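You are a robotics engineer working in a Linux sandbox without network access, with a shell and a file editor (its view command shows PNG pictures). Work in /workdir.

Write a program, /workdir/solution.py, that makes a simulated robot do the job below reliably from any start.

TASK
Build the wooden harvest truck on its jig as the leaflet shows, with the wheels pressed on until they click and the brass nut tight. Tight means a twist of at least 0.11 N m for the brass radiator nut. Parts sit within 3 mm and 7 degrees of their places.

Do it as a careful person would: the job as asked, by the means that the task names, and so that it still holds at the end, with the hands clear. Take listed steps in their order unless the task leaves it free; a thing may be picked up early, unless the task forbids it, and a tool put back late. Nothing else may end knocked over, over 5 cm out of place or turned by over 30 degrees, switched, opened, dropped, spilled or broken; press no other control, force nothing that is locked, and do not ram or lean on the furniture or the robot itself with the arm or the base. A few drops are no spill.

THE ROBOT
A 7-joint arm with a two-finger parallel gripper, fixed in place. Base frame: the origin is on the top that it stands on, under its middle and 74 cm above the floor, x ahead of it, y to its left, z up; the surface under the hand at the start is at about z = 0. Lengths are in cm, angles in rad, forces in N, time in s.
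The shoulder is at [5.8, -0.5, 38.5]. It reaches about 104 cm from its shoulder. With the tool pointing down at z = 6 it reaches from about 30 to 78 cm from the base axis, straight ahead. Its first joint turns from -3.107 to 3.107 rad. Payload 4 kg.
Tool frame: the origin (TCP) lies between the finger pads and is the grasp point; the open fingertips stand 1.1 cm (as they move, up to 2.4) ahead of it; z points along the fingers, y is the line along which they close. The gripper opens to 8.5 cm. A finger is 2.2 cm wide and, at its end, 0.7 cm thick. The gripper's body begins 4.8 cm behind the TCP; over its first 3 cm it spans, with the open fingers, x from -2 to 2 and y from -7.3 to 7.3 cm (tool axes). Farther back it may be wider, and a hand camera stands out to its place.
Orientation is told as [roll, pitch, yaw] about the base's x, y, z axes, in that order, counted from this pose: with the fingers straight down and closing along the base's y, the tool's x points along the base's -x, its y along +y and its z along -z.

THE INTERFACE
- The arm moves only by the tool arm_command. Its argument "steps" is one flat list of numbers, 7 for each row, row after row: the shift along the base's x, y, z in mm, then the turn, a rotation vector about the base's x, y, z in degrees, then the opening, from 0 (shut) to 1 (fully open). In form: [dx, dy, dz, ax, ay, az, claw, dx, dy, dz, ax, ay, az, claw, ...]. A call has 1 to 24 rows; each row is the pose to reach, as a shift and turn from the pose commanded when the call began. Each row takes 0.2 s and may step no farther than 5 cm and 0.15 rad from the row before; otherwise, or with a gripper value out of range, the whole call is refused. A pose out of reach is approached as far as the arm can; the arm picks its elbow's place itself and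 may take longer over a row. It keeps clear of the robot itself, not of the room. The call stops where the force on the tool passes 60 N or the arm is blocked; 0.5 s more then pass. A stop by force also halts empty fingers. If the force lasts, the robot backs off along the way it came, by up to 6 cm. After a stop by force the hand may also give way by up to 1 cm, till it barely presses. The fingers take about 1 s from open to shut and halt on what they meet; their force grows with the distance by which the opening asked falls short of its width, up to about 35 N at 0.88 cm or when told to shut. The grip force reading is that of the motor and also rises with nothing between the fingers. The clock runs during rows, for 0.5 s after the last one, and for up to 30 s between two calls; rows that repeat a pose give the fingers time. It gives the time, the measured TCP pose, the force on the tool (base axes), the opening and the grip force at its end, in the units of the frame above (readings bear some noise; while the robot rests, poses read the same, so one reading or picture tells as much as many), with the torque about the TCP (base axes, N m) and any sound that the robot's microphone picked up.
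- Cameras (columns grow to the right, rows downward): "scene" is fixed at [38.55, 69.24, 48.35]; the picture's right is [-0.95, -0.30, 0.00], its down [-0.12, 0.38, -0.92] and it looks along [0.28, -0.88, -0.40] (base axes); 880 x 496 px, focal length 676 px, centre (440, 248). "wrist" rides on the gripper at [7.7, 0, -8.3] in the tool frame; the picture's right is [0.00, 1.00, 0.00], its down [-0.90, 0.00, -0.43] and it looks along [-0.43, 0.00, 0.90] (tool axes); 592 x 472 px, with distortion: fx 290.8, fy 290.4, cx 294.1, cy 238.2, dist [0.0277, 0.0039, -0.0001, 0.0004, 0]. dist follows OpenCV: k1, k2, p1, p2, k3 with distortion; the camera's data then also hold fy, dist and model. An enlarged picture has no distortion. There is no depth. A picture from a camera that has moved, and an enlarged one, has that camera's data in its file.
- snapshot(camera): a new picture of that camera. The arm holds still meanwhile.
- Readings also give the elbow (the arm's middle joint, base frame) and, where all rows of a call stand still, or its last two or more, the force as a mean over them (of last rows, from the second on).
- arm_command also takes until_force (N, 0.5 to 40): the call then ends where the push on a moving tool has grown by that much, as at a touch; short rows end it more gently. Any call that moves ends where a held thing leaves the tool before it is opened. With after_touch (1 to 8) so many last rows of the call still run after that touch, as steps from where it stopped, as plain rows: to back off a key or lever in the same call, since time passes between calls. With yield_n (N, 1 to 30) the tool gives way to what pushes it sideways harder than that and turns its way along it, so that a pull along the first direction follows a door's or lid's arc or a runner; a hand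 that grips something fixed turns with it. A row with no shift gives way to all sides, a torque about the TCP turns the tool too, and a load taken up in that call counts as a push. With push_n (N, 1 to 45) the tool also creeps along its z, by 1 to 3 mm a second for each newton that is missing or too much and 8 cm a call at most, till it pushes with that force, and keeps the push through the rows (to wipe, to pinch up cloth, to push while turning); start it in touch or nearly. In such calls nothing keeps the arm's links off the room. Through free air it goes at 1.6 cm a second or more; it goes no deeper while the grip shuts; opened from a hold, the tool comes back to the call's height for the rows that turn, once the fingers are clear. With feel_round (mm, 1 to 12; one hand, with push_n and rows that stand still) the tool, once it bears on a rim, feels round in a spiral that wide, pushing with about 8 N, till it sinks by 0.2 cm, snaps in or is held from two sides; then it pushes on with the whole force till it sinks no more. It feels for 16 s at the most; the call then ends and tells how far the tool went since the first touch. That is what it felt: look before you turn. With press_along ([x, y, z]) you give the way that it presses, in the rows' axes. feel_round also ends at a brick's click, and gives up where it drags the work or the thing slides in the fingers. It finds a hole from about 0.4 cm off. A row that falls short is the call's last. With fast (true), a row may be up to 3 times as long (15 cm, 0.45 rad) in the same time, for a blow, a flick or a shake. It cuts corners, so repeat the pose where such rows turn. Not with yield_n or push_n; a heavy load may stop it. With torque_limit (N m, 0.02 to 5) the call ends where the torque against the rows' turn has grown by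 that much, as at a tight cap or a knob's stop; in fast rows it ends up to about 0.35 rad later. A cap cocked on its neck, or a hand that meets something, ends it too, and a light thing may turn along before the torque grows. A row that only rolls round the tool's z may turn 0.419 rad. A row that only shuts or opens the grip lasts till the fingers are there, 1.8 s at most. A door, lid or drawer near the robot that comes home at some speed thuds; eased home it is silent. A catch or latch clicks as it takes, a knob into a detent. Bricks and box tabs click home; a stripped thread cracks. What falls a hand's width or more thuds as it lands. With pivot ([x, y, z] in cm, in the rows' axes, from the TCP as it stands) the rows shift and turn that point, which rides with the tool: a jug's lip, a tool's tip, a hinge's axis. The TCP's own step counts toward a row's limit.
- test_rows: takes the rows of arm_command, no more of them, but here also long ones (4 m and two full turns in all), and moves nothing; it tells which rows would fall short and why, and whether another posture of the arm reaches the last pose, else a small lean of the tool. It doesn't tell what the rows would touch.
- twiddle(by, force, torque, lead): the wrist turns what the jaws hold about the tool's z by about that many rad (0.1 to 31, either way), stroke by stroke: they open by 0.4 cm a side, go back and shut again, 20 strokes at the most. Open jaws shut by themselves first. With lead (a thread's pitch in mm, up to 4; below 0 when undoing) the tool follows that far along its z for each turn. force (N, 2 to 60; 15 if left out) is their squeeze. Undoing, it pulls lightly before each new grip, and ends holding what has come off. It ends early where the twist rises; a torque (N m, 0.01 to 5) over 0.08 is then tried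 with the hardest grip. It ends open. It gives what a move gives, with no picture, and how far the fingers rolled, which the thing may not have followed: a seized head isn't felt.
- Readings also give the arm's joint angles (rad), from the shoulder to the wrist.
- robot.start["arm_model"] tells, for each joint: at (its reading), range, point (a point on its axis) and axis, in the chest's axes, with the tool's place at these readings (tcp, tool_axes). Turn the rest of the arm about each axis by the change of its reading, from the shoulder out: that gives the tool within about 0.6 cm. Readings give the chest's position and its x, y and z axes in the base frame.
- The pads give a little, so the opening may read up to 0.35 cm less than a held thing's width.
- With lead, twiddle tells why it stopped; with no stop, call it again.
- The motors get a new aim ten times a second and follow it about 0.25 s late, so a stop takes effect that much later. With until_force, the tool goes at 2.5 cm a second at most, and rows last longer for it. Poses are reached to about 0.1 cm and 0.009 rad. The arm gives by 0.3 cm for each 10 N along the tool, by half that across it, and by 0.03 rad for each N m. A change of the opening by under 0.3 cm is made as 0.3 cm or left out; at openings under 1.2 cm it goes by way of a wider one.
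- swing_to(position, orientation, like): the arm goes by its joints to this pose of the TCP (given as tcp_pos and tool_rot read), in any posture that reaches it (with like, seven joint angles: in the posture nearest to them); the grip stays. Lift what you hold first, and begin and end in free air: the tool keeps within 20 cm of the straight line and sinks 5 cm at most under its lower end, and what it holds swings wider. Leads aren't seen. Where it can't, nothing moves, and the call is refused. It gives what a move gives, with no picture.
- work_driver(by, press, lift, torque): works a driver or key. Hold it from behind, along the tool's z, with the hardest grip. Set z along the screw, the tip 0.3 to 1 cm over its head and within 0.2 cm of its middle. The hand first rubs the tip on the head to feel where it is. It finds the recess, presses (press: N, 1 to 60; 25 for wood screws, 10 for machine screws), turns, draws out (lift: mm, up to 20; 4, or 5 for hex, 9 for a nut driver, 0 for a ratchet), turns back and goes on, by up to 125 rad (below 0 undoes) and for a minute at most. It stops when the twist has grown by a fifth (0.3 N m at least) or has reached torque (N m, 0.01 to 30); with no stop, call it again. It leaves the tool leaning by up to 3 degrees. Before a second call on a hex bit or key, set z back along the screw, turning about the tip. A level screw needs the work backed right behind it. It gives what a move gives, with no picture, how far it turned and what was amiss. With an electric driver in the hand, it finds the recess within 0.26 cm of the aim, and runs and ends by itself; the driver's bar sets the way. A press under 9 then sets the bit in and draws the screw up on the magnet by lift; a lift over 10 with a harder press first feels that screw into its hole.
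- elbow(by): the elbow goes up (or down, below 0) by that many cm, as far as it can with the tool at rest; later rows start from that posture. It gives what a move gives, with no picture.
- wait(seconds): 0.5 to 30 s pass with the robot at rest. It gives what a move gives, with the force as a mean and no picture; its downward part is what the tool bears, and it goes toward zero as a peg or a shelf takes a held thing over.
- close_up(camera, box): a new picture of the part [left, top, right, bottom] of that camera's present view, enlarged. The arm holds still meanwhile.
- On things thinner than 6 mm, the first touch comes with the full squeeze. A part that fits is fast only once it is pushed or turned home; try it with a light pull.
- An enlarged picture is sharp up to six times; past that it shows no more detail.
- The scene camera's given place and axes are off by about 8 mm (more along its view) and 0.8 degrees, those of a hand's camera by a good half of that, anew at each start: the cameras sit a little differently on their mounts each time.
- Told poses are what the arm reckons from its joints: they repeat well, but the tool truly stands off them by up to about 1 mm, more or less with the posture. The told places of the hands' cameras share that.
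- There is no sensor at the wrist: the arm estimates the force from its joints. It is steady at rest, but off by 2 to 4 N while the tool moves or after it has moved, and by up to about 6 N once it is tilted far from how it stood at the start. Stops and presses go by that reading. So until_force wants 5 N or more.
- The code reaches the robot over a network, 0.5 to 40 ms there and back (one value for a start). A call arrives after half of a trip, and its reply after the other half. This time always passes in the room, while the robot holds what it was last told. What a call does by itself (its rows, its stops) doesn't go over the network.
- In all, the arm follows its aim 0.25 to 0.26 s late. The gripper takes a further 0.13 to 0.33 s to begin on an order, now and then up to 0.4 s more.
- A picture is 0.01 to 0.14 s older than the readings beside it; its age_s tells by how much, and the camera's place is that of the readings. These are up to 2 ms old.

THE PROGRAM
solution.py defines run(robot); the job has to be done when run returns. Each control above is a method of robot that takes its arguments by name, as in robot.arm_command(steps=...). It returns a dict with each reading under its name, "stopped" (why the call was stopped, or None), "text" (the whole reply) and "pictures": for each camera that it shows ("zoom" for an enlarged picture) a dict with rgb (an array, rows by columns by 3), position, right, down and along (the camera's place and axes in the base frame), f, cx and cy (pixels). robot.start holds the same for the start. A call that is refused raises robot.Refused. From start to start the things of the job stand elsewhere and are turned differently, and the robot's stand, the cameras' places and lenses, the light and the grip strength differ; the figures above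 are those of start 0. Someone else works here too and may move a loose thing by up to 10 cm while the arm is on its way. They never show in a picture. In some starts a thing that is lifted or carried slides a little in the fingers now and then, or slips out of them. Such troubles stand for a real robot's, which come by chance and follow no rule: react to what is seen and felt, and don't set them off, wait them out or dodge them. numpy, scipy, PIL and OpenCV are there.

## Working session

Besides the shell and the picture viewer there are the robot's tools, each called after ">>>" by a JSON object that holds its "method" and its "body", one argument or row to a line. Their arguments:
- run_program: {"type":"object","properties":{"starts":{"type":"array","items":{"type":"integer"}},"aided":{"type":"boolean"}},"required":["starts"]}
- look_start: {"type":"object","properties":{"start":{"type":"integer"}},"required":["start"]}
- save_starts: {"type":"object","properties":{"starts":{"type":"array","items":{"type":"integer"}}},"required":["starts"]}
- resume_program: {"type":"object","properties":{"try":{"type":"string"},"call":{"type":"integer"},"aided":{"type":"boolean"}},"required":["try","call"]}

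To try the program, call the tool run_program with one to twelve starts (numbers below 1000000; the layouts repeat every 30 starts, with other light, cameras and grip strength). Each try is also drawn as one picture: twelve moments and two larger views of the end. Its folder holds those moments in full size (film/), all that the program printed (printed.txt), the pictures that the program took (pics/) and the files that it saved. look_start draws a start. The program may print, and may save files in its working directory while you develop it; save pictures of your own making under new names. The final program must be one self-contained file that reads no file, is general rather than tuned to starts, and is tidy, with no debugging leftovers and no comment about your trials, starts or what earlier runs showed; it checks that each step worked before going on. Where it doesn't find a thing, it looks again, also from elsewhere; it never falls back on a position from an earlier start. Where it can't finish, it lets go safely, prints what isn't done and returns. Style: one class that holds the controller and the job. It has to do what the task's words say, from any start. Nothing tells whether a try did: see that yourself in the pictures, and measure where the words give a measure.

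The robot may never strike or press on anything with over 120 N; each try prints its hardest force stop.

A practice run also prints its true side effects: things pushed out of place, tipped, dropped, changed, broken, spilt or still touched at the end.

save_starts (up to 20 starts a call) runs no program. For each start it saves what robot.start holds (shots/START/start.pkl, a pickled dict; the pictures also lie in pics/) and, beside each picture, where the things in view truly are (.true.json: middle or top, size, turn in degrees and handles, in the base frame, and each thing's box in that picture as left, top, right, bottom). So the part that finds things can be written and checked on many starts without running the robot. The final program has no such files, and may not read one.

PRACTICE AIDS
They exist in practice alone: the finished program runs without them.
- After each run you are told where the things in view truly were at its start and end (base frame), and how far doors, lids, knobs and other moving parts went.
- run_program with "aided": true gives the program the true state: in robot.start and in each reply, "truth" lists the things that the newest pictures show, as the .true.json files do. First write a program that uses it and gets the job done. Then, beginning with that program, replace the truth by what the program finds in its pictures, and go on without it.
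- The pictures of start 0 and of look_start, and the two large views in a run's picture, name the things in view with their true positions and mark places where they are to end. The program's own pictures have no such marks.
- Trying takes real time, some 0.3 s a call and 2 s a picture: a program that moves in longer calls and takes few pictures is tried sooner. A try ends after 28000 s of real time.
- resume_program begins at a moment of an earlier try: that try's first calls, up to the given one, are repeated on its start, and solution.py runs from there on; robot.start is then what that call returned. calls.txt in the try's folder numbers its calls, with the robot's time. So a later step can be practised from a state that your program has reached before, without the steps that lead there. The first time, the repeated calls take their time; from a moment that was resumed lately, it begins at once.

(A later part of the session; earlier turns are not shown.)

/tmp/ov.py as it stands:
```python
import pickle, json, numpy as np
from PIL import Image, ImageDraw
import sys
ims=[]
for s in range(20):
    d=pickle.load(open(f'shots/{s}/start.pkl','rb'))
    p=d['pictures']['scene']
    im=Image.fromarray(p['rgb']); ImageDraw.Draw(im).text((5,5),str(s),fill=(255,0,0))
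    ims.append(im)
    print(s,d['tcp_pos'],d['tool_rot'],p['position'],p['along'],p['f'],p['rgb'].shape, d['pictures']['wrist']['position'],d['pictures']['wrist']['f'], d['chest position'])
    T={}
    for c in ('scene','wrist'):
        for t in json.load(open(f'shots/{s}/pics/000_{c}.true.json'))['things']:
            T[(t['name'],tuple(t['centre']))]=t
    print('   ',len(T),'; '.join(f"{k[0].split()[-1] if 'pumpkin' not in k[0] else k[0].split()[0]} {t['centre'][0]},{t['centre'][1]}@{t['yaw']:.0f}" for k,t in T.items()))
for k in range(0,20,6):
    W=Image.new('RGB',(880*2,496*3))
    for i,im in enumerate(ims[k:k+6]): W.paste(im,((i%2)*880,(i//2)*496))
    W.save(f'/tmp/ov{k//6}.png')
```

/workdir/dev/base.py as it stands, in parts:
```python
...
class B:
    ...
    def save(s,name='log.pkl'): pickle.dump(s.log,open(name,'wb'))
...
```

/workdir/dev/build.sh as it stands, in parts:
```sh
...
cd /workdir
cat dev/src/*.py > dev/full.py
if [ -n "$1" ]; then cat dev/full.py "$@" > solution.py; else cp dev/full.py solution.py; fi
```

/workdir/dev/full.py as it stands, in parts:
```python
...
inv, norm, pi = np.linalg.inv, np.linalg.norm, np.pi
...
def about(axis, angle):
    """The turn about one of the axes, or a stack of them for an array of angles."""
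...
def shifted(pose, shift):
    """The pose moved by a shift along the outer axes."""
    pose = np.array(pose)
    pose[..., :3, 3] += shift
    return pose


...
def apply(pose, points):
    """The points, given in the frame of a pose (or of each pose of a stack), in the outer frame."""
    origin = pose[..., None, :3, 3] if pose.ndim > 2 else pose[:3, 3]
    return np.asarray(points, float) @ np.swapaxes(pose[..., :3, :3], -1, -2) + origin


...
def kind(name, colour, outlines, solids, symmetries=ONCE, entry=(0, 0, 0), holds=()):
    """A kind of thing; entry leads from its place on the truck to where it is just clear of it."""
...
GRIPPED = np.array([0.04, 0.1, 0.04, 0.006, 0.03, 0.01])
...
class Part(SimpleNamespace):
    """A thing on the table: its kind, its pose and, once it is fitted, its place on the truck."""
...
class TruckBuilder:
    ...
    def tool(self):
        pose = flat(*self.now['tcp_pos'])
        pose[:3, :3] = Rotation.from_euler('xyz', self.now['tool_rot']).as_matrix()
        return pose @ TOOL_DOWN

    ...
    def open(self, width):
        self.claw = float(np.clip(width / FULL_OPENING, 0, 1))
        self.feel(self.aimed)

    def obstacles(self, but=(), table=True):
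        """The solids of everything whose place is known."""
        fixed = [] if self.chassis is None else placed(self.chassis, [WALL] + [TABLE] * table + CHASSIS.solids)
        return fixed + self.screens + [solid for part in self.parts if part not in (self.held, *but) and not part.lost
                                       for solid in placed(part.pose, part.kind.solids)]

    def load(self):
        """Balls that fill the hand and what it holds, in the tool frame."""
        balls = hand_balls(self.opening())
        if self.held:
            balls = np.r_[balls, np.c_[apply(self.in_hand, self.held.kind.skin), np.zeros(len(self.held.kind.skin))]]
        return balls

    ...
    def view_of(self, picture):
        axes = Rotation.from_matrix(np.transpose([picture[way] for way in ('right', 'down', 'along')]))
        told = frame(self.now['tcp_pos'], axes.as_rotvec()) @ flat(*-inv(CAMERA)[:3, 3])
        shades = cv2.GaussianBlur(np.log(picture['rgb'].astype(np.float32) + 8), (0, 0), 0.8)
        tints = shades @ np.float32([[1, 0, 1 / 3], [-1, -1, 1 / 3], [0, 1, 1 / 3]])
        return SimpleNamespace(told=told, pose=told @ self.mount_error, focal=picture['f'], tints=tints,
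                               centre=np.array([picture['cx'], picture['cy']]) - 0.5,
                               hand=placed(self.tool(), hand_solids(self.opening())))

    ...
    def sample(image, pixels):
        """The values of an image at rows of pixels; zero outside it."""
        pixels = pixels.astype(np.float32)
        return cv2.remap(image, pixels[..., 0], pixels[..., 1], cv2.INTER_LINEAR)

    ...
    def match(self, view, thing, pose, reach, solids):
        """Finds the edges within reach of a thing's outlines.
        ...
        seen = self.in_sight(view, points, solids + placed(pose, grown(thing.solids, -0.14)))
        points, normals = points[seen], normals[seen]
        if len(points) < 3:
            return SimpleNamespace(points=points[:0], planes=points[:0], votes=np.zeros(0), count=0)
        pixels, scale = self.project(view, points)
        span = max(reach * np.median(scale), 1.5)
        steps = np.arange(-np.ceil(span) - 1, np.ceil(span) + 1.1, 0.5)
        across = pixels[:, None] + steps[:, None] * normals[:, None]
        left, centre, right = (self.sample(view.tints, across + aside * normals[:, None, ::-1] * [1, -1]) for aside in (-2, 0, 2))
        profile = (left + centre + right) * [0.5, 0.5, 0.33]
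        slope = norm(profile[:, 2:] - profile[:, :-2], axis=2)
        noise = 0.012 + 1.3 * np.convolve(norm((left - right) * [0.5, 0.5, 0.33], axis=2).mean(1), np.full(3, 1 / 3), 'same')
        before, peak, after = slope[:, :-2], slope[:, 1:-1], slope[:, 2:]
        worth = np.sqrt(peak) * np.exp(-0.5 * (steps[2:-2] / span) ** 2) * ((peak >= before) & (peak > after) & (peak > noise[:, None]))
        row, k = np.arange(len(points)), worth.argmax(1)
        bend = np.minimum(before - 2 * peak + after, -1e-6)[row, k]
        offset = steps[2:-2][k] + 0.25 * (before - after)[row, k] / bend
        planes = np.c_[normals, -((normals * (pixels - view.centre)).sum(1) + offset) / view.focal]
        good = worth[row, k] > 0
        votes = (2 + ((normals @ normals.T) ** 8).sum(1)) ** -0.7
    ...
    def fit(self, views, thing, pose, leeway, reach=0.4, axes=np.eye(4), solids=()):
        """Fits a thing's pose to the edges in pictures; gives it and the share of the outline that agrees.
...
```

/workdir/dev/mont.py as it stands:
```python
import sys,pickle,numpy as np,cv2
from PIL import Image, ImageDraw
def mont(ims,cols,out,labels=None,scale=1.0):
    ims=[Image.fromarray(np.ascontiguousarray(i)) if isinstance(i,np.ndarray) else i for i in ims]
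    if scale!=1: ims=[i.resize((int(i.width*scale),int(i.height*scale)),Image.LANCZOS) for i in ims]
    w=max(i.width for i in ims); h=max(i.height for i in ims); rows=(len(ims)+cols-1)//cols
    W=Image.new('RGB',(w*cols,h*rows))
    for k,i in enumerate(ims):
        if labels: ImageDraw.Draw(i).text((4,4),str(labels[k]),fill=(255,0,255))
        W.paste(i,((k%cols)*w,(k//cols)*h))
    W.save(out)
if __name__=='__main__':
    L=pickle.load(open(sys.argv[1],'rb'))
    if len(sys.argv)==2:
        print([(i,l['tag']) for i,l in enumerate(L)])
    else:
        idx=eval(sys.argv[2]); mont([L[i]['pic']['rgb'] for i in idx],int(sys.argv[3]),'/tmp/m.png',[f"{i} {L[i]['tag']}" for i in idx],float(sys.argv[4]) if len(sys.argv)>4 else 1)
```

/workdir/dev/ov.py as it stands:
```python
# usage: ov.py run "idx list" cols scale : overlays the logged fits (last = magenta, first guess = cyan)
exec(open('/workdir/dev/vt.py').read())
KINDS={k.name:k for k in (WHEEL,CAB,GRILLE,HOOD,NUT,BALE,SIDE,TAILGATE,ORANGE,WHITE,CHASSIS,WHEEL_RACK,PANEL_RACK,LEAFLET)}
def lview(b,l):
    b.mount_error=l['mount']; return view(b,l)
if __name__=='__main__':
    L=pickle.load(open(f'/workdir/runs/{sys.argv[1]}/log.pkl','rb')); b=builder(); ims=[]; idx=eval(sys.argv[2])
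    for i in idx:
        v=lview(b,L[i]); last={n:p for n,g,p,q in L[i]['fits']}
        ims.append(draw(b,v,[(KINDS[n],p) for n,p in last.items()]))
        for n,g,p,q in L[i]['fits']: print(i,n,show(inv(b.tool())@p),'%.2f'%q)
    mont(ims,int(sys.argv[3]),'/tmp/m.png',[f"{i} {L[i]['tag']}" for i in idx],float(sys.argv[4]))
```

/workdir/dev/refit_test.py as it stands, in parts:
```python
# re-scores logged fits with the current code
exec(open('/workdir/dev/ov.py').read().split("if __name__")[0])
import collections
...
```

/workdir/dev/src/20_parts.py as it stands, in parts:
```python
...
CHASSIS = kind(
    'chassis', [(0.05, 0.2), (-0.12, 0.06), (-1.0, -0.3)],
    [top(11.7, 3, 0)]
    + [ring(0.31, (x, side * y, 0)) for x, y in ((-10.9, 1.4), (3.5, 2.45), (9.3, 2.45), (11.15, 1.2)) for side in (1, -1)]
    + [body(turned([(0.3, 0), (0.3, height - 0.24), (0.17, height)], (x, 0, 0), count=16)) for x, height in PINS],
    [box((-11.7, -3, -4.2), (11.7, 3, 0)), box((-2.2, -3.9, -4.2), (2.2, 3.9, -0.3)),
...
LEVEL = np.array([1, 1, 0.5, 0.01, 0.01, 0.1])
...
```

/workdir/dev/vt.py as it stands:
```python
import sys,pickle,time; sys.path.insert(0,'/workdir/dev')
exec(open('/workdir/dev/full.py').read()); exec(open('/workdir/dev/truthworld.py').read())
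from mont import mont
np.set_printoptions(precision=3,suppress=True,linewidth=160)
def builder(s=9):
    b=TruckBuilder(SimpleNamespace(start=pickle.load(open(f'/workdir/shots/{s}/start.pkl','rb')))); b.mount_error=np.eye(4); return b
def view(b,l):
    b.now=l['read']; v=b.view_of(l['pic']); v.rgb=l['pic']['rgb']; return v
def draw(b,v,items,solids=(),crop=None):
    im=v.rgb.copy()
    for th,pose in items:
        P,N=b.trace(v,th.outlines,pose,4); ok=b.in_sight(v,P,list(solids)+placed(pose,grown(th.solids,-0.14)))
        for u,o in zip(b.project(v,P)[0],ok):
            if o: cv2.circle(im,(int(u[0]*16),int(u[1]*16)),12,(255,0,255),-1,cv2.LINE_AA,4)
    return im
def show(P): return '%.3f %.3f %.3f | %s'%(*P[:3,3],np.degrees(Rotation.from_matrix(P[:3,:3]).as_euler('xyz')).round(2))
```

View /tmp/m.png

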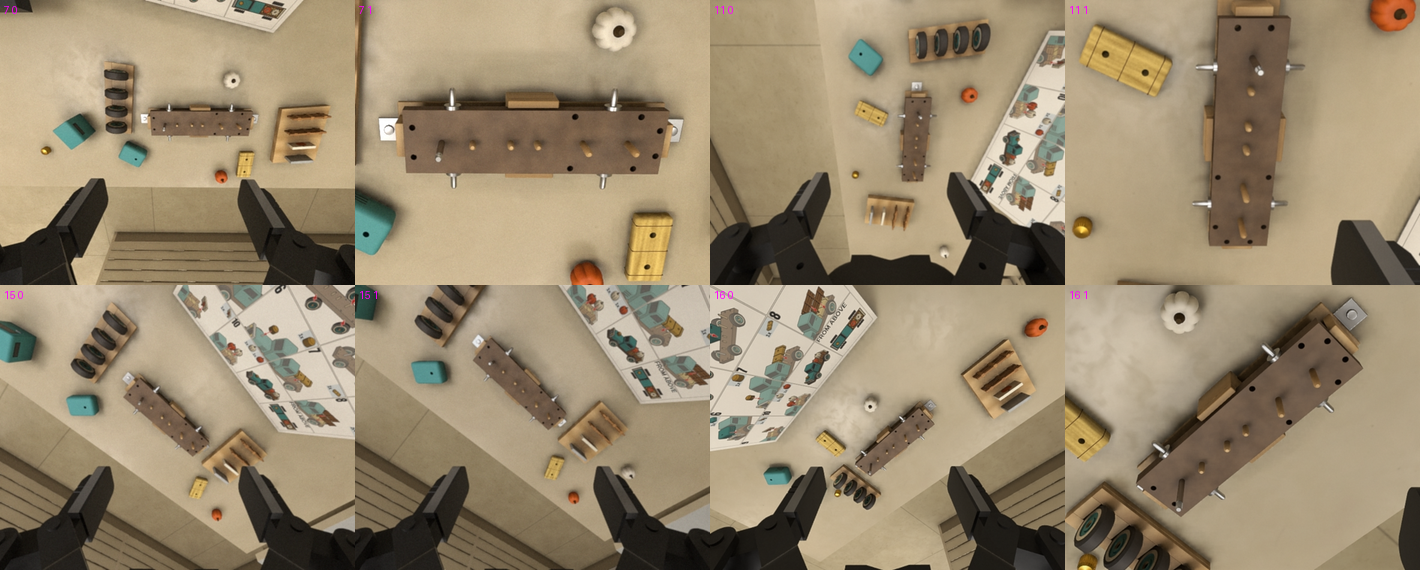

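```bash
cd /workdir && python dev/ov.py 014_start11 "[1]" 1 1.3; cp /tmp/m.png /tmp/a.png; python dev/ov.py 014_start7 "[1]" 1 1.3; python -c "
from PIL import Image
a,b=Image.open('/tmp/a.png'),Image.open('/tmp/m.png'); w=Image.new('RGB',(a.width*2,a.height)); w.paste(a,(0,0)); w.paste(b,(a.width,0)); w.save('/tmp/m.png')"; for s in 1 2 4 9 12 13 14; do echo == $s; head -3 runs/014_start$s/diag.txt | cut -c1-100; done
```

```text
1 chassis -12.031 7.298 32.804 | [179.89  -0.2  179.93] 0.73
1 chassis -6.144 5.661 31.438 | [-179.92    0.45   90.06] 0.74
== 1
[4 5]   find 0 chassis 50.05 -3.07 4.20|-0.0 0.0 135.6 0.36
[7 8]   find 1 chassis 50.32 -3.32 4.19|0.1 0.0 135.5 0.53
[8 8]   fit 2 chassis [-0.36  0.23  0.51] [ 0.   0.1 -0.2] q 0.84
== 2
[4 5]   find 0 chassis 53.34 -12.21 4.20|0.0 0.0 -179.7 0.61
[5 5]   fit 1 chassis [-0.05  0.32  0.16] [-0.1  0.1 -0. ] q 0.90
[5 5] calibrate 
== 4
[4 6]   find 0 chassis 53.26 -11.75 4.19|-0.2 -0.0 -180.0 0.57
[5 6]   fit 1 chassis [-0.37  0.43  0.64] [-0.  -0.2  0.1] q 0.82
[5 6] calibrate 
== 9
[4 4]   find 0 chassis 53.06 13.51 4.19|0.0 0.0 45.1 0.70
[5 4]   fit 1 chassis [-0.33 -0.21  0.35] [ 0.1 -0.1 -0.2] q 0.94
[5 4] calibrate 
== 12
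[4 3]   find 0 chassis 53.05 20.16 4.19|0.0 0.1 45.2 0.74
[5 3]   fit 1 chassis [-0.4  -0.21  0.36] [-0.1  0.2 -0.1] q 0.98
[5 3] calibrate 
== 13
[4 4]   find 0 chassis 47.71 33.19 4.20|0.0 -0.0 180.0 0.71
[5 4]   fit 1 chassis [ 0.09  0.31 -0.08] [0.1 0.1 0. ] q 0.97
[5 4] calibrate 
== 14
[4 4]   find 0 chassis 48.39 -6.83 4.19|0.0 0.0 179.6 0.80
[5 4]   fit 1 chassis [0.03 0.29 0.03] [-0.2 -0.1 -0. ] q 0.97
[5 4] calibrate 
```

View /tmp/m.png

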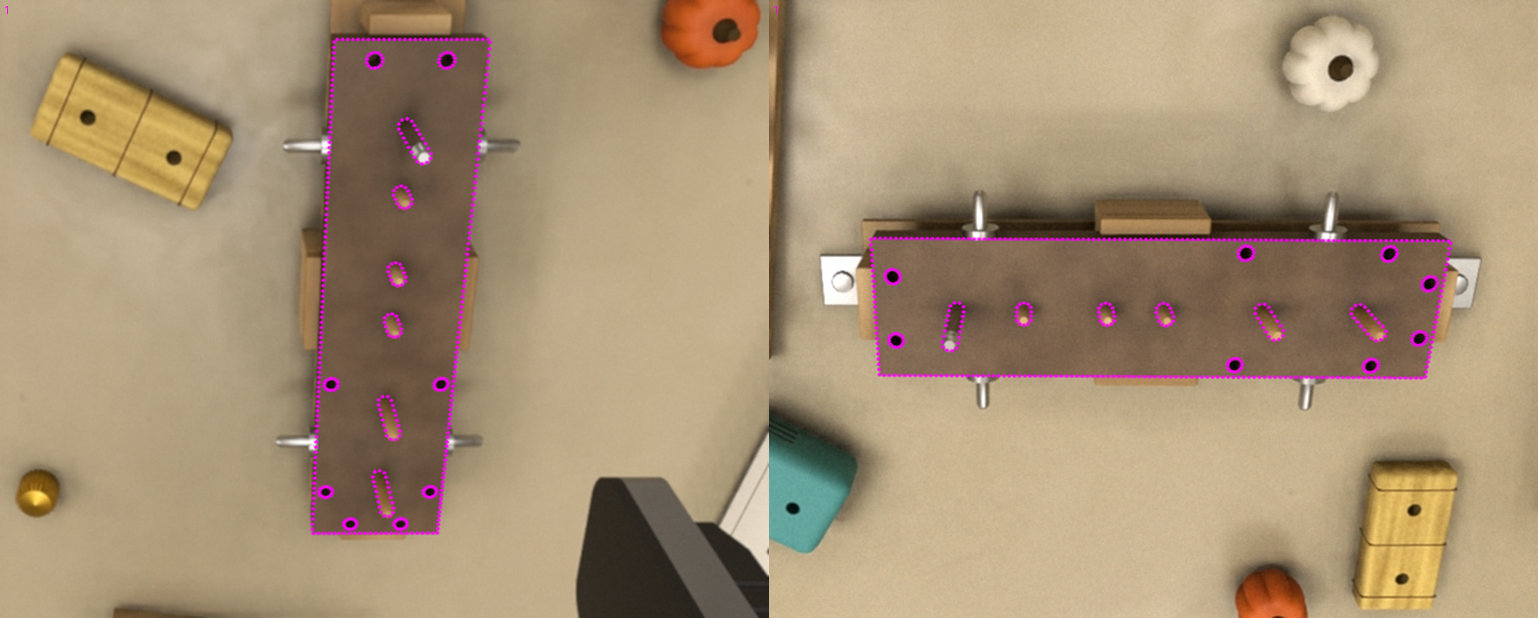

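```bash
cd /workdir && cp dev/full.py /tmp/old_full.py && python - <<'EOF'
def sub(f,a,b):
    s=open('dev/src/'+f).read(); assert s.count(a)==1,(f,a); open('dev/src/'+f,'w').write(s.replace(a,b))
sub('40_vision.py','''        shades = cv2.GaussianBlur(np.log(picture['rgb'].astype(np.float32) + 8), (0, 0), 0.8)
        tints = shades @ np.float32([[1, 0, 1 / 3], [-1, -1, 1 / 3], [0, 1, 1 / 3]])
        return SimpleNamespace(told=told, pose=told @ self.mount_error, focal=picture['f'], tints=tints,
''','''        image = cv2.GaussianBlur(picture['rgb'].astype(np.float32) + 8, (0, 0), 0.8)
        return SimpleNamespace(told=told, pose=told @ self.mount_error, focal=picture['f'], image=image, tints=np.log(image) @ TINTS,
''')
sub('40_vision.py','''        left, centre, right = (self.sample(view.tints, across + aside * normals[:, None, ::-1] * [1, -1]) for aside in (-2, 0, 2))
        profile = (left + centre + right) * [0.5, 0.5, 0.33]
''','''        strips = np.array([self.sample(view.image, across + aside * normals[:, None, ::-1] * [1, -1]) for aside in (-2, 0, 2)])
        left, centre, right = strips / np.maximum(strips.mean((0, 2), keepdims=True), 8) @ TINTS * [0.5, 0.5, 0.33]
        profile = left + centre + right
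''')
sub('40_vision.py','norm((left - right) * [0.5, 0.5, 0.33], axis=2)','norm(left - right, axis=2)')
sub('20_parts.py','TILTS =','TINTS = np.float32([[1, 0, 1 / 3], [-1, -1, 1 / 3], [0, 1, 1 / 3]])\nTILTS =')
EOF
dev/build.sh dev/diag.py; cat > /tmp/t.py <<'EOF'
import sys
src=open('/workdir/dev/ov.py').read().split("if __name__")[0].replace("exec(open('/workdir/dev/vt.py').read())",open('/workdir/dev/vt.py').read().replace('/workdir/dev/full.py',sys.argv[1]))
exec(src)
for s,i in ((7,1),(11,1),(15,2),(16,1),(4,1),(12,1)):
    L=pickle.load(open(f'/workdir/runs/014_start{s}/log.pkl','rb')); b=builder(); v=lview(b,L[i]); p=L[i]['fits'][0][2]
    p2,q=b.fit([v],CHASSIS,p,LEVEL); m=b.match(v,CHASSIS,p2,0.06,[])
    miss=(apply(inv(v.pose)@p2,m.points)*m.planes).sum(1); hole=(np.abs(m.points[:,2])<.01)&(np.abs(m.points[:,1])<2.9)&(np.abs(m.points[:,0])<11.6)
    print(s,'q %.2f'%q,'found',len(m.points),'of',m.count,'hole miss %.3f +- %.3f'%(miss[hole].mean(),miss[hole].std()),'rest %.3f +- %.3f'%(miss[~hole].mean(),miss[~hole].std()),'flipped %.2f'%b.fit([v],CHASSIS,p@about(2,pi),LEVEL)[1])
EOF
python /tmp/t.py /tmp/old_full.py; python /tmp/t.py /workdir/dev/full.py
```

```text
7 q 0.72 found 399 of 417 hole miss 0.070 +- 0.023 rest 0.003 +- 0.016 flipped 0.42
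11 q 0.74 found 390 of 399 hole miss 0.073 +- 0.023 rest 0.005 +- 0.017 flipped 0.42
15 q 0.65 found 383 of 413 hole miss 0.079 +- 0.027 rest 0.004 +- 0.016 flipped 0.43
16 q 0.76 found 396 of 409 hole miss 0.069 +- 0.017 rest 0.003 +- 0.016 flipped 0.47
4 q 0.81 found 384 of 398 hole miss 0.060 +- 0.018 rest 0.001 +- 0.020 flipped 0.44
12 q 0.98 found 402 of 407 hole miss 0.040 +- 0.013 rest 0.003 +- 0.016 flipped 0.44
7 q 0.92 found 401 of 417 hole miss 0.049 +- 0.016 rest 0.005 +- 0.019 flipped 0.41
11 q 0.83 found 388 of 399 hole miss 0.056 +- 0.018 rest 0.005 +- 0.019 flipped 0.42
15 q 0.79 found 386 of 413 hole miss 0.056 +- 0.021 rest 0.005 +- 0.018 flipped 0.42
16 q 0.95 found 396 of 408 hole miss 0.049 +- 0.013 rest 0.002 +- 0.015 flipped 0.47
4 q 0.95 found 385 of 398 hole miss 0.043 +- 0.014 rest -0.000 +- 0.018 flipped 0.44
12 q 0.98 found 401 of 407 hole miss 0.036 +- 0.012 rest 0.003 +- 0.018 flipped 0.44
```

```bash
cd /workdir && sed 's/strips = np.array(\[self.sample(view.image, across + aside \* normals\[:, None, ::-1\] \* \[1, -1\]) for aside in (-2, 0, 2)\])/&**2/; s/keepdims=True), 8) @ TINTS/keepdims=True), 64) \/ 2 @ TINTS/' dev/full.py > /tmp/g2.py; python /tmp/t.py /tmp/g2.py
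cat > dev/refit_test.py <<'EOF'
# usage: refit_test.py full.py runs... ; re-scores logged fits with that code
import sys
exec(open('/workdir/dev/ov.py').read().split("if __name__")[0].replace("exec(open('/workdir/dev/vt.py').read())",open('/workdir/dev/vt.py').read().replace('/workdir/dev/full.py',sys.argv[1])))
import collections
Q=collections.defaultdict(list)
for r in sys.argv[2:]:
    L=pickle.load(open(f'/workdir/runs/{r}/log.pkl','rb')); b=builder()
    for i,l in enumerate(L):
        if not l['tag'].startswith(('pick','insert')): continue
        v=lview(b,l); b.chassis=l['chassis']; b.screens=l['screens']
        b.parts=[Part(kind=KINDS[n],pose=p,place=pl,lost=lo) for n,p,pl,lo in l['state']]
        for n,g,p,q in l['fits']:
            if n=='chassis' or q<0.6: continue
            me=min((x for x in b.parts if x.kind.name==n),key=lambda x:norm((x.pose-p)[:3,3]))
            sol=b.obstacles([x for x in b.parts if x.kind.name==n and (x is me or l['held'])],table=False)
            p2,q2=b.fit([v],KINDS[n],p,GRIPPED,0.2,solids=sol)
            wrong=np.mean([b.fit([v],KINDS[n],shifted(p,b.tool()[:3,:3]@d),GRIPPED*.3,0.2,solids=sol)[1] for d in ((.7,0,0),(0,.7,0))])
            Q[n,bool(l['held'])].append((q2,wrong))
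for k,v in sorted(Q.items()): v=np.array(v); print('%-28s n %3d  min %.2f p10 %.2f med %.2f | wrong med %.2f max %.2f'%(k,len(v),v[:,0].min(),np.percentile(v[:,0],10),np.median(v[:,0]),np.median(v[:,1]),v[:,1].max()))
EOF
for f in /tmp/old_full.py dev/full.py /tmp/g2.py; do python dev/refit_test.py $f 014_start1 014_start4 014_start12 014_start13 > /tmp/$(basename $f).txt & done; wait; paste <(cut -c1-90 /tmp/old_full.py.txt) <(cut -c36-90 /tmp/full.py.txt) <(cut -c36-90 /tmp/g2.py.txt) | sed 's/wrong //g; s/  */ /g'
```

```text
7 q 0.92 found 394 of 418 hole miss 0.023 +- 0.015 rest 0.005 +- 0.020 flipped 0.41
11 q 0.93 found 379 of 398 hole miss 0.031 +- 0.018 rest 0.005 +- 0.023 flipped 0.43
15 q 0.88 found 385 of 413 hole miss 0.031 +- 0.020 rest 0.006 +- 0.023 flipped 0.41
16 q 0.97 found 400 of 408 hole miss 0.023 +- 0.015 rest -0.001 +- 0.016 flipped 0.43
4 q 0.95 found 388 of 398 hole miss 0.020 +- 0.013 rest -0.002 +- 0.023 flipped 0.42
12 q 0.96 found 400 of 407 hole miss 0.017 +- 0.013 rest 0.003 +- 0.021 flipped 0.43
('bale', False) n 15 min 0.98 p10 0.99 med 1.00 | med 0.45 max 0.51	 min 0.99 p10 0.99 med 1.00 | med 0.45 max 0.53	 min 0.90 p10 0.97 med 0.99 | med 0.45 max 0.53
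('bale', True) n 13 min 0.97 p10 0.98 med 0.98 | med 0.44 max 0.53	 min 0.97 p10 0.97 med 0.99 | med 0.44 max 0.52	 min 0.94 p10 0.96 med 0.98 | med 0.44 max 0.50
('cab', False) n 12 min 0.88 p10 0.95 med 0.99 | med 0.35 max 0.46	 min 0.76 p10 0.85 med 0.99 | med 0.36 max 0.46	 min 0.74 p10 0.82 med 0.90 | med 0.36 max 0.47
('cab', True) n 12 min 0.79 p10 0.79 med 0.96 | med 0.35 max 0.53	 min 0.78 p10 0.79 med 0.88 | med 0.34 max 0.53	 min 0.79 p10 0.80 med 0.89 | med 0.34 max 0.53
('grille', False) n 12 min 0.86 p10 0.93 med 0.98 | med 0.40 max 0.49	 min 0.92 p10 0.95 med 0.98 | med 0.40 max 0.53	 min 0.81 p10 0.87 med 0.96 | med 0.40 max 0.55
('grille', True) n 23 min 0.88 p10 0.91 med 0.93 | med 0.35 max 0.58	 min 0.90 p10 0.91 med 0.93 | med 0.35 max 0.57	 min 0.90 p10 0.91 med 0.92 | med 0.35 max 0.55
('hood', False) n 13 min 0.89 p10 0.95 med 1.00 | med 0.31 max 0.39	 min 0.91 p10 0.97 med 1.00 | med 0.31 max 0.40	 min 0.88 p10 0.92 med 1.00 | med 0.31 max 0.34
('hood', True) n 14 min 0.96 p10 0.97 med 0.99 | med 0.31 max 0.42	 min 0.95 p10 0.96 med 0.99 | med 0.30 max 0.38	 min 0.92 p10 0.96 med 0.99 | med 0.30 max 0.37
('nut', False) n 32 min 0.69 p10 0.87 med 0.97 | med 0.29 max 0.36	 min 0.70 p10 0.87 med 0.97 | med 0.28 max 0.37	 min 0.68 p10 0.87 med 0.96 | med 0.27 max 0.37
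('nut', True) n 13 min 0.97 p10 0.97 med 0.98 | med 0.43 max 0.50	 min 0.96 p10 0.96 med 0.98 | med 0.42 max 0.51	 min 0.92 p10 0.94 med 0.97 | med 0.40 max 0.51
('orange pumpkin', False) n 9 min 0.82 p10 0.82 med 0.85 | med 0.23 max 0.33	 min 0.83 p10 0.84 med 0.85 | med 0.23 max 0.32	 min 0.73 p10 0.78 med 0.86 | med 0.23 max 0.33
('orange pumpkin', True) n 7 min 0.83 p10 0.88 med 0.92 | med 0.37 max 0.43	 min 0.82 p10 0.87 med 0.92 | med 0.38 max 0.41	 min 0.83 p10 0.88 med 0.92 | med 0.36 max 0.41
('side', False) n 20 min 0.64 p10 0.66 med 0.78 | med 0.37 max 0.46	 min 0.60 p10 0.63 med 0.77 | med 0.37 max 0.45	 min 0.61 p10 0.62 med 0.77 | med 0.36 max 0.46
('side', True) n 28 min 0.62 p10 0.69 med 0.75 | med 0.48 max 0.60	 min 0.62 p10 0.69 med 0.74 | med 0.47 max 0.59	 min 0.59 p10 0.68 med 0.74 | med 0.46 max 0.60
('tailgate', False) n 9 min 0.85 p10 0.88 med 0.95 | med 0.44 max 0.50	 min 0.90 p10 0.94 med 0.98 | med 0.45 max 0.55	 min 0.90 p10 0.94 med 0.97 | med 0.44 max 0.62
('tailgate', True) n 10 min 0.77 p10 0.79 med 0.86 | med 0.48 max 0.58	 min 0.81 p10 0.83 med 0.88 | med 0.49 max 0.57	 min 0.83 p10 0.84 med 0.88 | med 0.50 max 0.58
('wheel', False) n 48 min 0.81 p10 0.94 med 0.99 | med 0.31 max 0.39	 min 0.83 p10 0.93 med 0.99 | med 0.30 max 0.37	 min 0.88 p10 0.92 med 0.99 | med 0.30 max 0.37
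('wheel', True) n 48 min 0.98 p10 0.98 med 0.99 | med 0.34 max 0.41	 min 0.98 p10 0.98 med 0.99 | med 0.34 max 0.40	 min 0.97 p10 0.98 med 0.99 | med 0.33 max 0.41
('white pumpkin', False) n 9 min 0.80 p10 0.82 med 0.88 | med 0.15 max 0.21	 min 0.80 p10 0.81 med 0.87 | med 0.15 max 0.20	 min 0.73 p10 0.74 med 0.86 | med 0.15 max 0.17
('white pumpkin', True) n 9 min 0.84 p10 0.86 med 0.91 | med 0.26 max 0.30	 min 0.84 p10 0.86 med 0.90 | med 0.25 max 0.30	 min 0.83 p10 0.85 med 0.89 | med 0.23 max 0.29
```

```bash
cd /workdir && awk '/pick nut/,/insert nut/' runs/014_start1/diag.txt | cut -c1-200 | head -50; grep -A6 -B3 "orange pumpkin is not" runs/014_start1/diag.txt | cut -c1-200
```

```text
[237 384] pick nut cost 0.2 w 2.1 tilt 0/0
[242 391]   fit 77 nut [0.33 0.41 0.  ] [  0.1  -0.  -32.5] q 0.99
[243 394]     arm_command [ 45.46 -10.2    6.9 ] F [ 0.2  0.1 -0.2] op 3.73 stopped in row 5: the force on the tool changed by as much as was aske
[243 394] SETBACK in pick stopped in row 5: the force on the tool changed by as much as was asked; the commanded pos at [45.46, -10.2, 6.9] op 3.73
[243 394] recover 
[246 399] pick nut cost 0.2 w 2.1 tilt 0/0
[250 402]   fit 78 nut [ 0.41  0.41 -0.  ] [ 0.1 -0.  46.3] q 0.98
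[252 405]   fit 79 nut [0. 0. 0.] [0. 0. 0.] q 0.00
[252 405] SETBACK in pick the nut is not where it was at [45.38, -9.94, 5.04] op 3.73
[252 405] recover 
[259 415]   find 80 nut 45.41 -9.87 -0.15|-0.0 -0.0 11.4 0.82
[260 415]   fit 81 nut [ 0.01 -0.    0.  ] [ 0.2 -0.  -0.4] q 1.00
[260 415]   TRUTH brass radiator nut [45.4, -9.9, 0.9] yaw -65.0 tilt 0 [0.0, 1.7]
[260 415] pick nut cost 0.2 w 2.1 tilt 0/0
[264 423]   fit 82 nut [ 0.4  -0.3  -0.01] [-0.  -0.  16.1] q 0.97
[266 426]   fit 83 nut [-0.03 -0.02 -0.  ] [ 0.   0.2 29.3] q 0.99
[267 427]     arm_command [45.02 -9.89  4.98] F [-0.3 -0.4  2. ] op 3.73 stopped in row 3: the force on the tool changed by as much as was aske
[267 427] SETBACK in pick stopped in row 3: the force on the tool changed by as much as was asked; the commanded pos at [45.02, -9.89, 4.98] op 3.73
[267 427] recover 
[270 433] pick nut cost 0.2 w 2.1 tilt 0/0
[274 436]   fit 84 nut [ 0.49 -0.31 -0.  ] [ 0.  -0.  22.2] q 0.98
[275 439]     arm_command [ 45.21 -10.02   5.64] F [-2.  -1.5  3. ] op 3.73 stopped in row 4: the force on the tool changed by as much as was aske
[275 439] SETBACK in pick stopped in row 4: the force on the tool changed by as much as was asked; the commanded pos at [45.21, -10.02, 5.64] op 3.73
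[275 439] recover 
[278 445] pick nut cost 0.6 w 2.1 tilt 8/8
[282 452]   fit 85 nut [-0.57 -0.39  0.08] [ 7.  -0.  50.2] q 0.99
[284 455]   fit 86 nut [-0.04 -0.1   0.  ] [ 6.9  0.  49.6] q 0.99
[285 457]     arm_command [44.79 -9.72  3.05] F [-0.4  0.2  1.3] op 3.73 stopped in row 9: the force on the tool changed by as much as was aske
[285 457] SETBACK in pick stopped in row 9: the force on the tool changed by as much as was asked; the commanded pos at [44.79, -9.72, 3.05] op 3.73
[285 457] recover 
[288 464] pick nut cost 0.3 w 2.1 tilt 0/0
[293 475]   fit 87 nut [ 0.28 -0.35 -0.01] [  0.    0.  -18.3] q 0.96
[295 478]   fit 88 nut [-0.13 -0.2   0.  ] [-0.  -0.  -3.8] q 0.00
[295 478] SETBACK in pick the nut is not where it was at [45.35, -9.85, 5.06] op 3.73
[295 478] recover 
[302 488]   find 89 nut 45.42 -9.84 -0.15|0.0 -0.0 -44.1 0.79
[303 488]   fit 90 nut [-0.01  0.01 -0.01] [-0.3 -0.   0.5] q 1.00
[303 488]   TRUTH brass radiator nut [45.4, -9.9, 0.9] yaw -65.0 tilt 0 [0.0, 1.7]
[303 488] pick nut cost 0.2 w 2.1 tilt 0/0
[307 494]   fit 91 nut [0.32 0.36 0.  ] [-0.1 -0.  41.4] q 0.99
[309 497]   fit 92 nut [0. 0. 0.] [0. 0. 0.] q 0.00
[309 497] SETBACK in pick the nut is not where it was at [45.37, -9.84, 5.1] op 3.67
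[309 497] recover 
[316 507]   find 93 nut 45.41 -9.87 -0.15|-0.0 -0.0 -5.3 0.79
[317 507]   fit 94 nut [0.01 0.01 0.  ] [ 0.1 -0.  -0.1] q 1.00
[317 507]   TRUTH brass radiator nut [45.4, -9.9, 0.9] yaw -65.0 tilt 0 [0.0, 1.7]
[317 507] pick nut cost 0.2 w 2.1 tilt 0/0
[321 516]   fit 95 nut [ 0.38 -0.32 -0.  ] [-0.1 -0.  17.4] q 0.97
[323 518]   fit 96 nut [-0.05 -0.01 -0.  ] [-0.1  0.4 42.6] q 0.97
[324 520]     arm_command [44.75 -9.77  5.  ] F [ 0.1 -0.1  1.4] op 3.73 stopped in row 3: the force on the tool changed by as much as was aske
[448 885] pick orange pumpkin cost 0.2 w 3.5 tilt 0/0
[452 898]   fit 137 orange pumpkin [ 0.42  0.28 -0.01] [-0.   0.   8.2] q 0.87
[454 901]   fit 138 orange pumpkin [0. 0. 0.] [0. 0. 0.] q 0.00
[454 901] SETBACK in pick the orange pumpkin is not where it was at [33.45, 28.3, 5.95] op 5.2
[454 901] recover 
[460 909]   find 139 orange pumpkin 30.52 37.69 -0.18|0.0 0.0 13.4 0.95
[461 909]   fit 140 orange pumpkin [ 0.   -0.01 -0.  ] [-0.2 -0.   0.4] q 0.81
[461 909]   TRUTH orange wooden pumpkin [30.6, 37.6, 2.0] yaw 73.0 tilt 0 [0.0, 3.9]
[461 909]   TRUTH white wooden pumpkin [54.2, 9.6, 2.0] yaw 127.0 tilt 0 [0.0, 3.9]
[461 909] pick orange pumpkin cost 0.1 w 3.5 tilt 0/0
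```

```bash
cd /workdir && python dev/ov.py 014_start1 "[77,79,80,83,86,88]" 3 0.7; ls runs/014_start1/film; grep -n "" runs/014_start1/calls.txt | sed -n '240,245p' | cut -c1-300; awk '/pick nut/,/insert nut/' runs/014_start1/diag.txt | tail -12 | cut -c1-200
```

```text
77 nut -0.128 -0.002 9.735 | [-179.93    0.23 -152.35] 0.99
79 nut 0.008 0.022 5.185 | [-179.83   -0.06 -150.01] 0.00
83 nut 0.044 0.003 5.296 | [179.69   0.26  29.72] 0.99
86 nut -0.010 -0.128 5.363 | [-179.31    7.82    5.3 ] 0.99
88 nut -0.126 -0.197 5.186 | [-179.9    -0.22  161.27] 0.00
00_0s.png
01_38s.png
02_80s.png
03_108s.png
04_159s.png
05_199s.png
06_281s.png
07_349s.png
08_482s.png
09_686s.png
10_897s.png
11_990s.png
240:240 390.1 s swing_to
241:241 391.1 s wait
242:242 391.1 s close_up
243:243 393.5 s arm_command
244:244 395.1 s wait
245:245 397.2 s arm_command
[317 507]   TRUTH brass radiator nut [45.4, -9.9, 0.9] yaw -65.0 tilt 0 [0.0, 1.7]
[317 507] pick nut cost 0.2 w 2.1 tilt 0/0
[321 516]   fit 95 nut [ 0.38 -0.32 -0.  ] [-0.1 -0.  17.4] q 0.97
[323 518]   fit 96 nut [-0.05 -0.01 -0.  ] [-0.1  0.4 42.6] q 0.97
[324 520]     arm_command [44.75 -9.77  5.  ] F [ 0.1 -0.1  1.4] op 3.73 stopped in row 3: the force on the tool changed by as much as was aske
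[324 520] SETBACK in pick stopped in row 3: the force on the tool changed by as much as was asked; the commanded pos at [44.75, -9.77, 5.0] op 3.73
[324 520] recover 
[327 526] pick nut cost 0.2 w 2.1 tilt 0/0
[331 529]   fit 97 nut [ 0.48 -0.33 -0.01] [ -0.   -0.1 -13.6] q 0.98
[333 532]   fit 98 nut [ 0.    0.04 -0.  ] [-0.   0.  11.5] q 0.66
[338 538]   fit 99 nut [-0.   -0.02 -0.04] [ 0.  -0.3 -0. ] q 0.98
[338 538] insert nut cost 0.0 w 2.1 tilt 0/0
```

View /tmp/m.png

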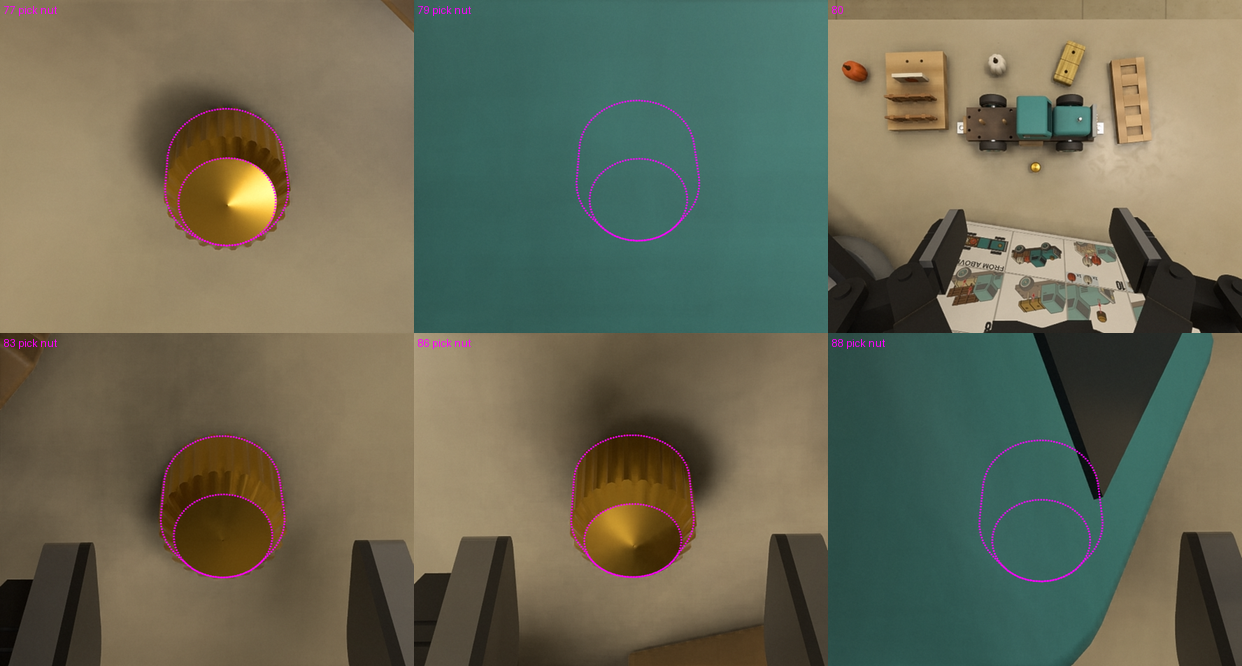

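```bash
cd /workdir && echo == 5; awk '/pick nut/,0' runs/014_start5/diag.txt | cut -c1-230 | head -22; echo == 4; awk '/insert grille/,/pick hood/' runs/014_start4/diag.txt | cut -c1-150 | head -60
```

```text
== 5
[74 133] pick nut cost 0.1 w 2.1 tilt 0/0
[78 137]   fit 28 nut [ 0.46  0.28 -0.03] [-0.  -0.1 -6.1] q 0.97
[80 140]   fit 29 nut [ 0.04  0.01 -0.02] [-0.1  0.  21.2] q 0.96
[85 146]   fit 30 nut [ 0.    0.   -0.03] [-0.  -0.5  0. ] q 0.98
[85 146] put_down nut cost 0.1 w 2.1 tilt 0/0
[89 160]   fit 31 nut [ 0.01  0.   -0.03] [-0.  -0.3 -0. ] q 0.98
[90 161] push_home  home [67.99 -0.04  2.59]
[91 164]     arm_command [68.04 -0.02  2.67] F [-1.6 -1.6  3.4] op 2.08 
[93 168] pick wheel cost 0.6 w 5.0 tilt 10/0
[97 183]   fit 32 wheel [ 0.49 -0.06 -0.04] [-0.  -0.   0.4] q 0.99
[99 186]   fit 33 wheel [ 0.    0.02 -0.06] [-0.   0.1  0. ] q 0.99
[104 192]   fit 34 wheel [0.04 0.01 0.01] [-0.  -0.4  0.1] q 1.00
[104 192] insert wheel cost 0.1 w 4.9 tilt 1/1
[108 204]   fit 35 wheel [0.05 0.01 0.01] [-0.  -0.1  0.1] q 0.99
[109 204]   fit 36 chassis [ 0.03 -0.01  0.03] [-0.   0.   0.2] q 0.94
[111 206]   fit 37 wheel [ 0.05  0.01 -0.  ] [-0.  -0.2  0.1] q 0.99
[112 206]   fit 38 chassis [-0.03 -0.03 -0.01] [-0.1 -0.1  0.1] q 0.88
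[113 207] press_wheel  home [49.35 -8.99  4.67]
[114 211]     arm_command [49.18 -9.14  4.62] F [ 0.2 -0.6 -0.2] op 4.91 
[115 212]     arm_command [49.2  -9.07  4.63] F [ 0.  -0.7  0. ] op 4.91 
[116 213]     arm_command [49.2  -9.07  4.63] F [ 0.1 -0.8  0.1] op 4.91 
[117 213]     arm_command [49.24 -9.    4.63] F [-0.6 -1.3  0.4] op 4.91 
== 4
[195 302] insert grille cost 0.5 w 0.8 tilt 15/15
[200 310]   fit 63 grille [ 0.02 -0.07 -0.03] [ 0.  -1.4 -0.2] q 0.92
[201 310]   fit 64 chassis [-0.05 -0.13  0.07] [ 0.  0. -0.] q 0.82
[203 312]   fit 65 grille [ 0.02 -0.06 -0.03] [-0.1 -1.2 -0.3] q 0.92
[204 312]   fit 66 chassis [ 0.02 -0.05  0.05] [ 0.1  0.  -0.1] q 0.88
[205 313] push_home  home [ 64.16 -12.45   8.13]
[206 315]     arm_command [ 64.18 -12.48   9.19] F [-1.   1.9 -0.7] op 0.8 stopped in row 8: the force on the tool changed by as much as was aske
[208 316]   fit 67 grille [ 0.02 -0.06 -0.03] [-0.  -1.3 -0.3] q 0.93
[209 316]   fit 68 chassis [-0.01 -0.02  0.08] [0. 0. 0.] q 0.88
[210 317] push_home  home [ 64.18 -12.44   8.16]
[211 319]     arm_command [ 64.17 -12.49   9.2 ] F [-0.8  2.6 -1.1] op 0.8 stopped in row 10: the force on the tool changed by as much as was ask
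[213 320]   fit 69 grille [ 0.02 -0.06 -0.03] [-0.1 -1.4 -0.3] q 0.93
[214 320]   fit 70 chassis [-0.04 -0.02  0.04] [ 0.  0. -0.] q 0.88
[215 321] push_home  home [ 64.08 -12.43   8.13]
[216 323]     arm_command [ 64.18 -12.47   9.19] F [-0.9  1.4 -2.3] op 0.8 stopped in row 9: the force on the tool changed by as much as was aske
[218 324]   fit 71 grille [ 0.03 -0.06 -0.04] [ 0.  -1.3 -0.3] q 0.92
[219 324]   fit 72 chassis [ 0.02 -0.01  0.05] [ 0.   0.  -0.1] q 0.88
[220 325] push_home  home [ 64.31 -12.43   8.13]
[221 327]     arm_command [ 64.28 -12.46   9.19] F [-0.9  1.7 -1.1] op 0.8 stopped in row 9: the force on the tool changed by as much as was aske
[223 328]   fit 73 grille [ 0.03 -0.06 -0.03] [-0.1 -1.3 -0.4] q 0.89
[224 328]   fit 74 chassis [0.01 0.01 0.06] [ 0.  0. -0.] q 0.88
[225 329] push_home  home [ 64.18 -12.32   8.14]
[226 331]     arm_command [ 64.26 -12.45   9.18] F [-2.2  1.7  0.7] op 0.8 stopped in row 9: the force on the tool changed by as much as was aske
[228 332]   fit 75 grille [ 0.02 -0.06 -0.03] [-0.  -1.2 -0.4] q 0.88
[229 332]   fit 76 chassis [ 0.02 -0.01  0.04] [ 0.  0. -0.] q 0.89
[230 333] push_home  home [ 64.16 -12.57   8.12]
[231 335]     arm_command [ 64.24 -12.49   9.2 ] F [-1.4  2.2  1.4] op 0.8 stopped in row 9: the force on the tool changed by as much as was aske
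[232 336] SETBACK in insert the grille does not go in at [64.23, -12.47, 9.67] op 0.8
[232 336] recover 
[234 340] insert grille cost 0.5 w 0.8 tilt 15/15
[237 341]   fit 77 grille [ 0.02 -0.07 -0.03] [ 0.1 -1.4 -0.2] q 0.90
[238 341]   fit 78 chassis [-0.02 -0.01  0.09] [0.  0.  0.1] q 0.82
[240 344]   fit 79 grille [ 0.02 -0.05 -0.03] [-0.1 -1.1 -0.3] q 0.91
[241 344]   fit 80 chassis [ 0.02 -0.01  0.03] [0.1 0.  0. ] q 0.87
[242 344] push_home  home [ 64.16 -12.43   8.11]
[243 347]     arm_command [ 64.18 -12.44   9.18] F [-0.6  1.4 -0.7] op 0.8 stopped in row 9: the force on the tool changed by as much as was aske
[245 348]   fit 81 grille [ 0.02 -0.06 -0.03] [-0.1 -1.2 -0.3] q 0.91
[246 348]   fit 82 chassis [-0.01  0.    0.08] [0.1 0.  0. ] q 0.89
[247 349] push_home  home [ 64.18 -12.43   8.16]
[248 351]     arm_command [ 64.21 -12.44   9.18] F [-1.2  2.7  1.7] op 0.8 stopped in row 9: the force on the tool changed by as much as was aske
[250 352]   fit 83 grille [ 0.02 -0.05 -0.03] [-0.1 -1.3 -0.4] q 0.89
[251 352]   fit 84 chassis [ 0.01 -0.01  0.04] [ 0.   0.  -0.1] q 0.89
[252 353] push_home  home [ 64.03 -12.42   8.12]
[253 355]     arm_command [ 64.18 -12.43   9.18] F [-1.1  1.6  0.9] op 0.8 stopped in row 9: the force on the tool changed by as much as was aske
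[255 356]   fit 85 grille [ 0.03 -0.06 -0.04] [ 0.  -1.2 -0.3] q 0.93
[256 356]   fit 86 chassis [-0.02  0.    0.04] [0. 0. 0.] q 0.88
[257 357] push_home  home [ 64.32 -12.43   8.12]
[258 359]     arm_command [ 64.24 -12.36   9.03] F [-2.   1.9  0.3] op 0.8 stopped in row 10: the force on the tool changed by as much as was ask
[260 360]   fit 87 grille [ 0.02 -0.06 -0.03] [-0.  -1.2 -0.4] q 0.90
[261 360]   fit 88 chassis [0.02 0.   0.05] [0. 0. 0.] q 0.88
[262 361] push_home  home [ 64.16 -12.3    8.14]
[263 365]     arm_command [ 64.11 -12.3    8.13] F [-1.5  0.7  1.3] op 0.8 
[266 369]   fit 89 chassis [-0.05  0.02  0.04] [ 0.1 -0.   0.1] q 0.80
[266 369]   fit 89 grille [-0.08  0.06  0.02] [ 0.3  1.1 -0.6] q 0.98
[266 369] pick hood cost 1.8 w 4.8 tilt 24/24
```

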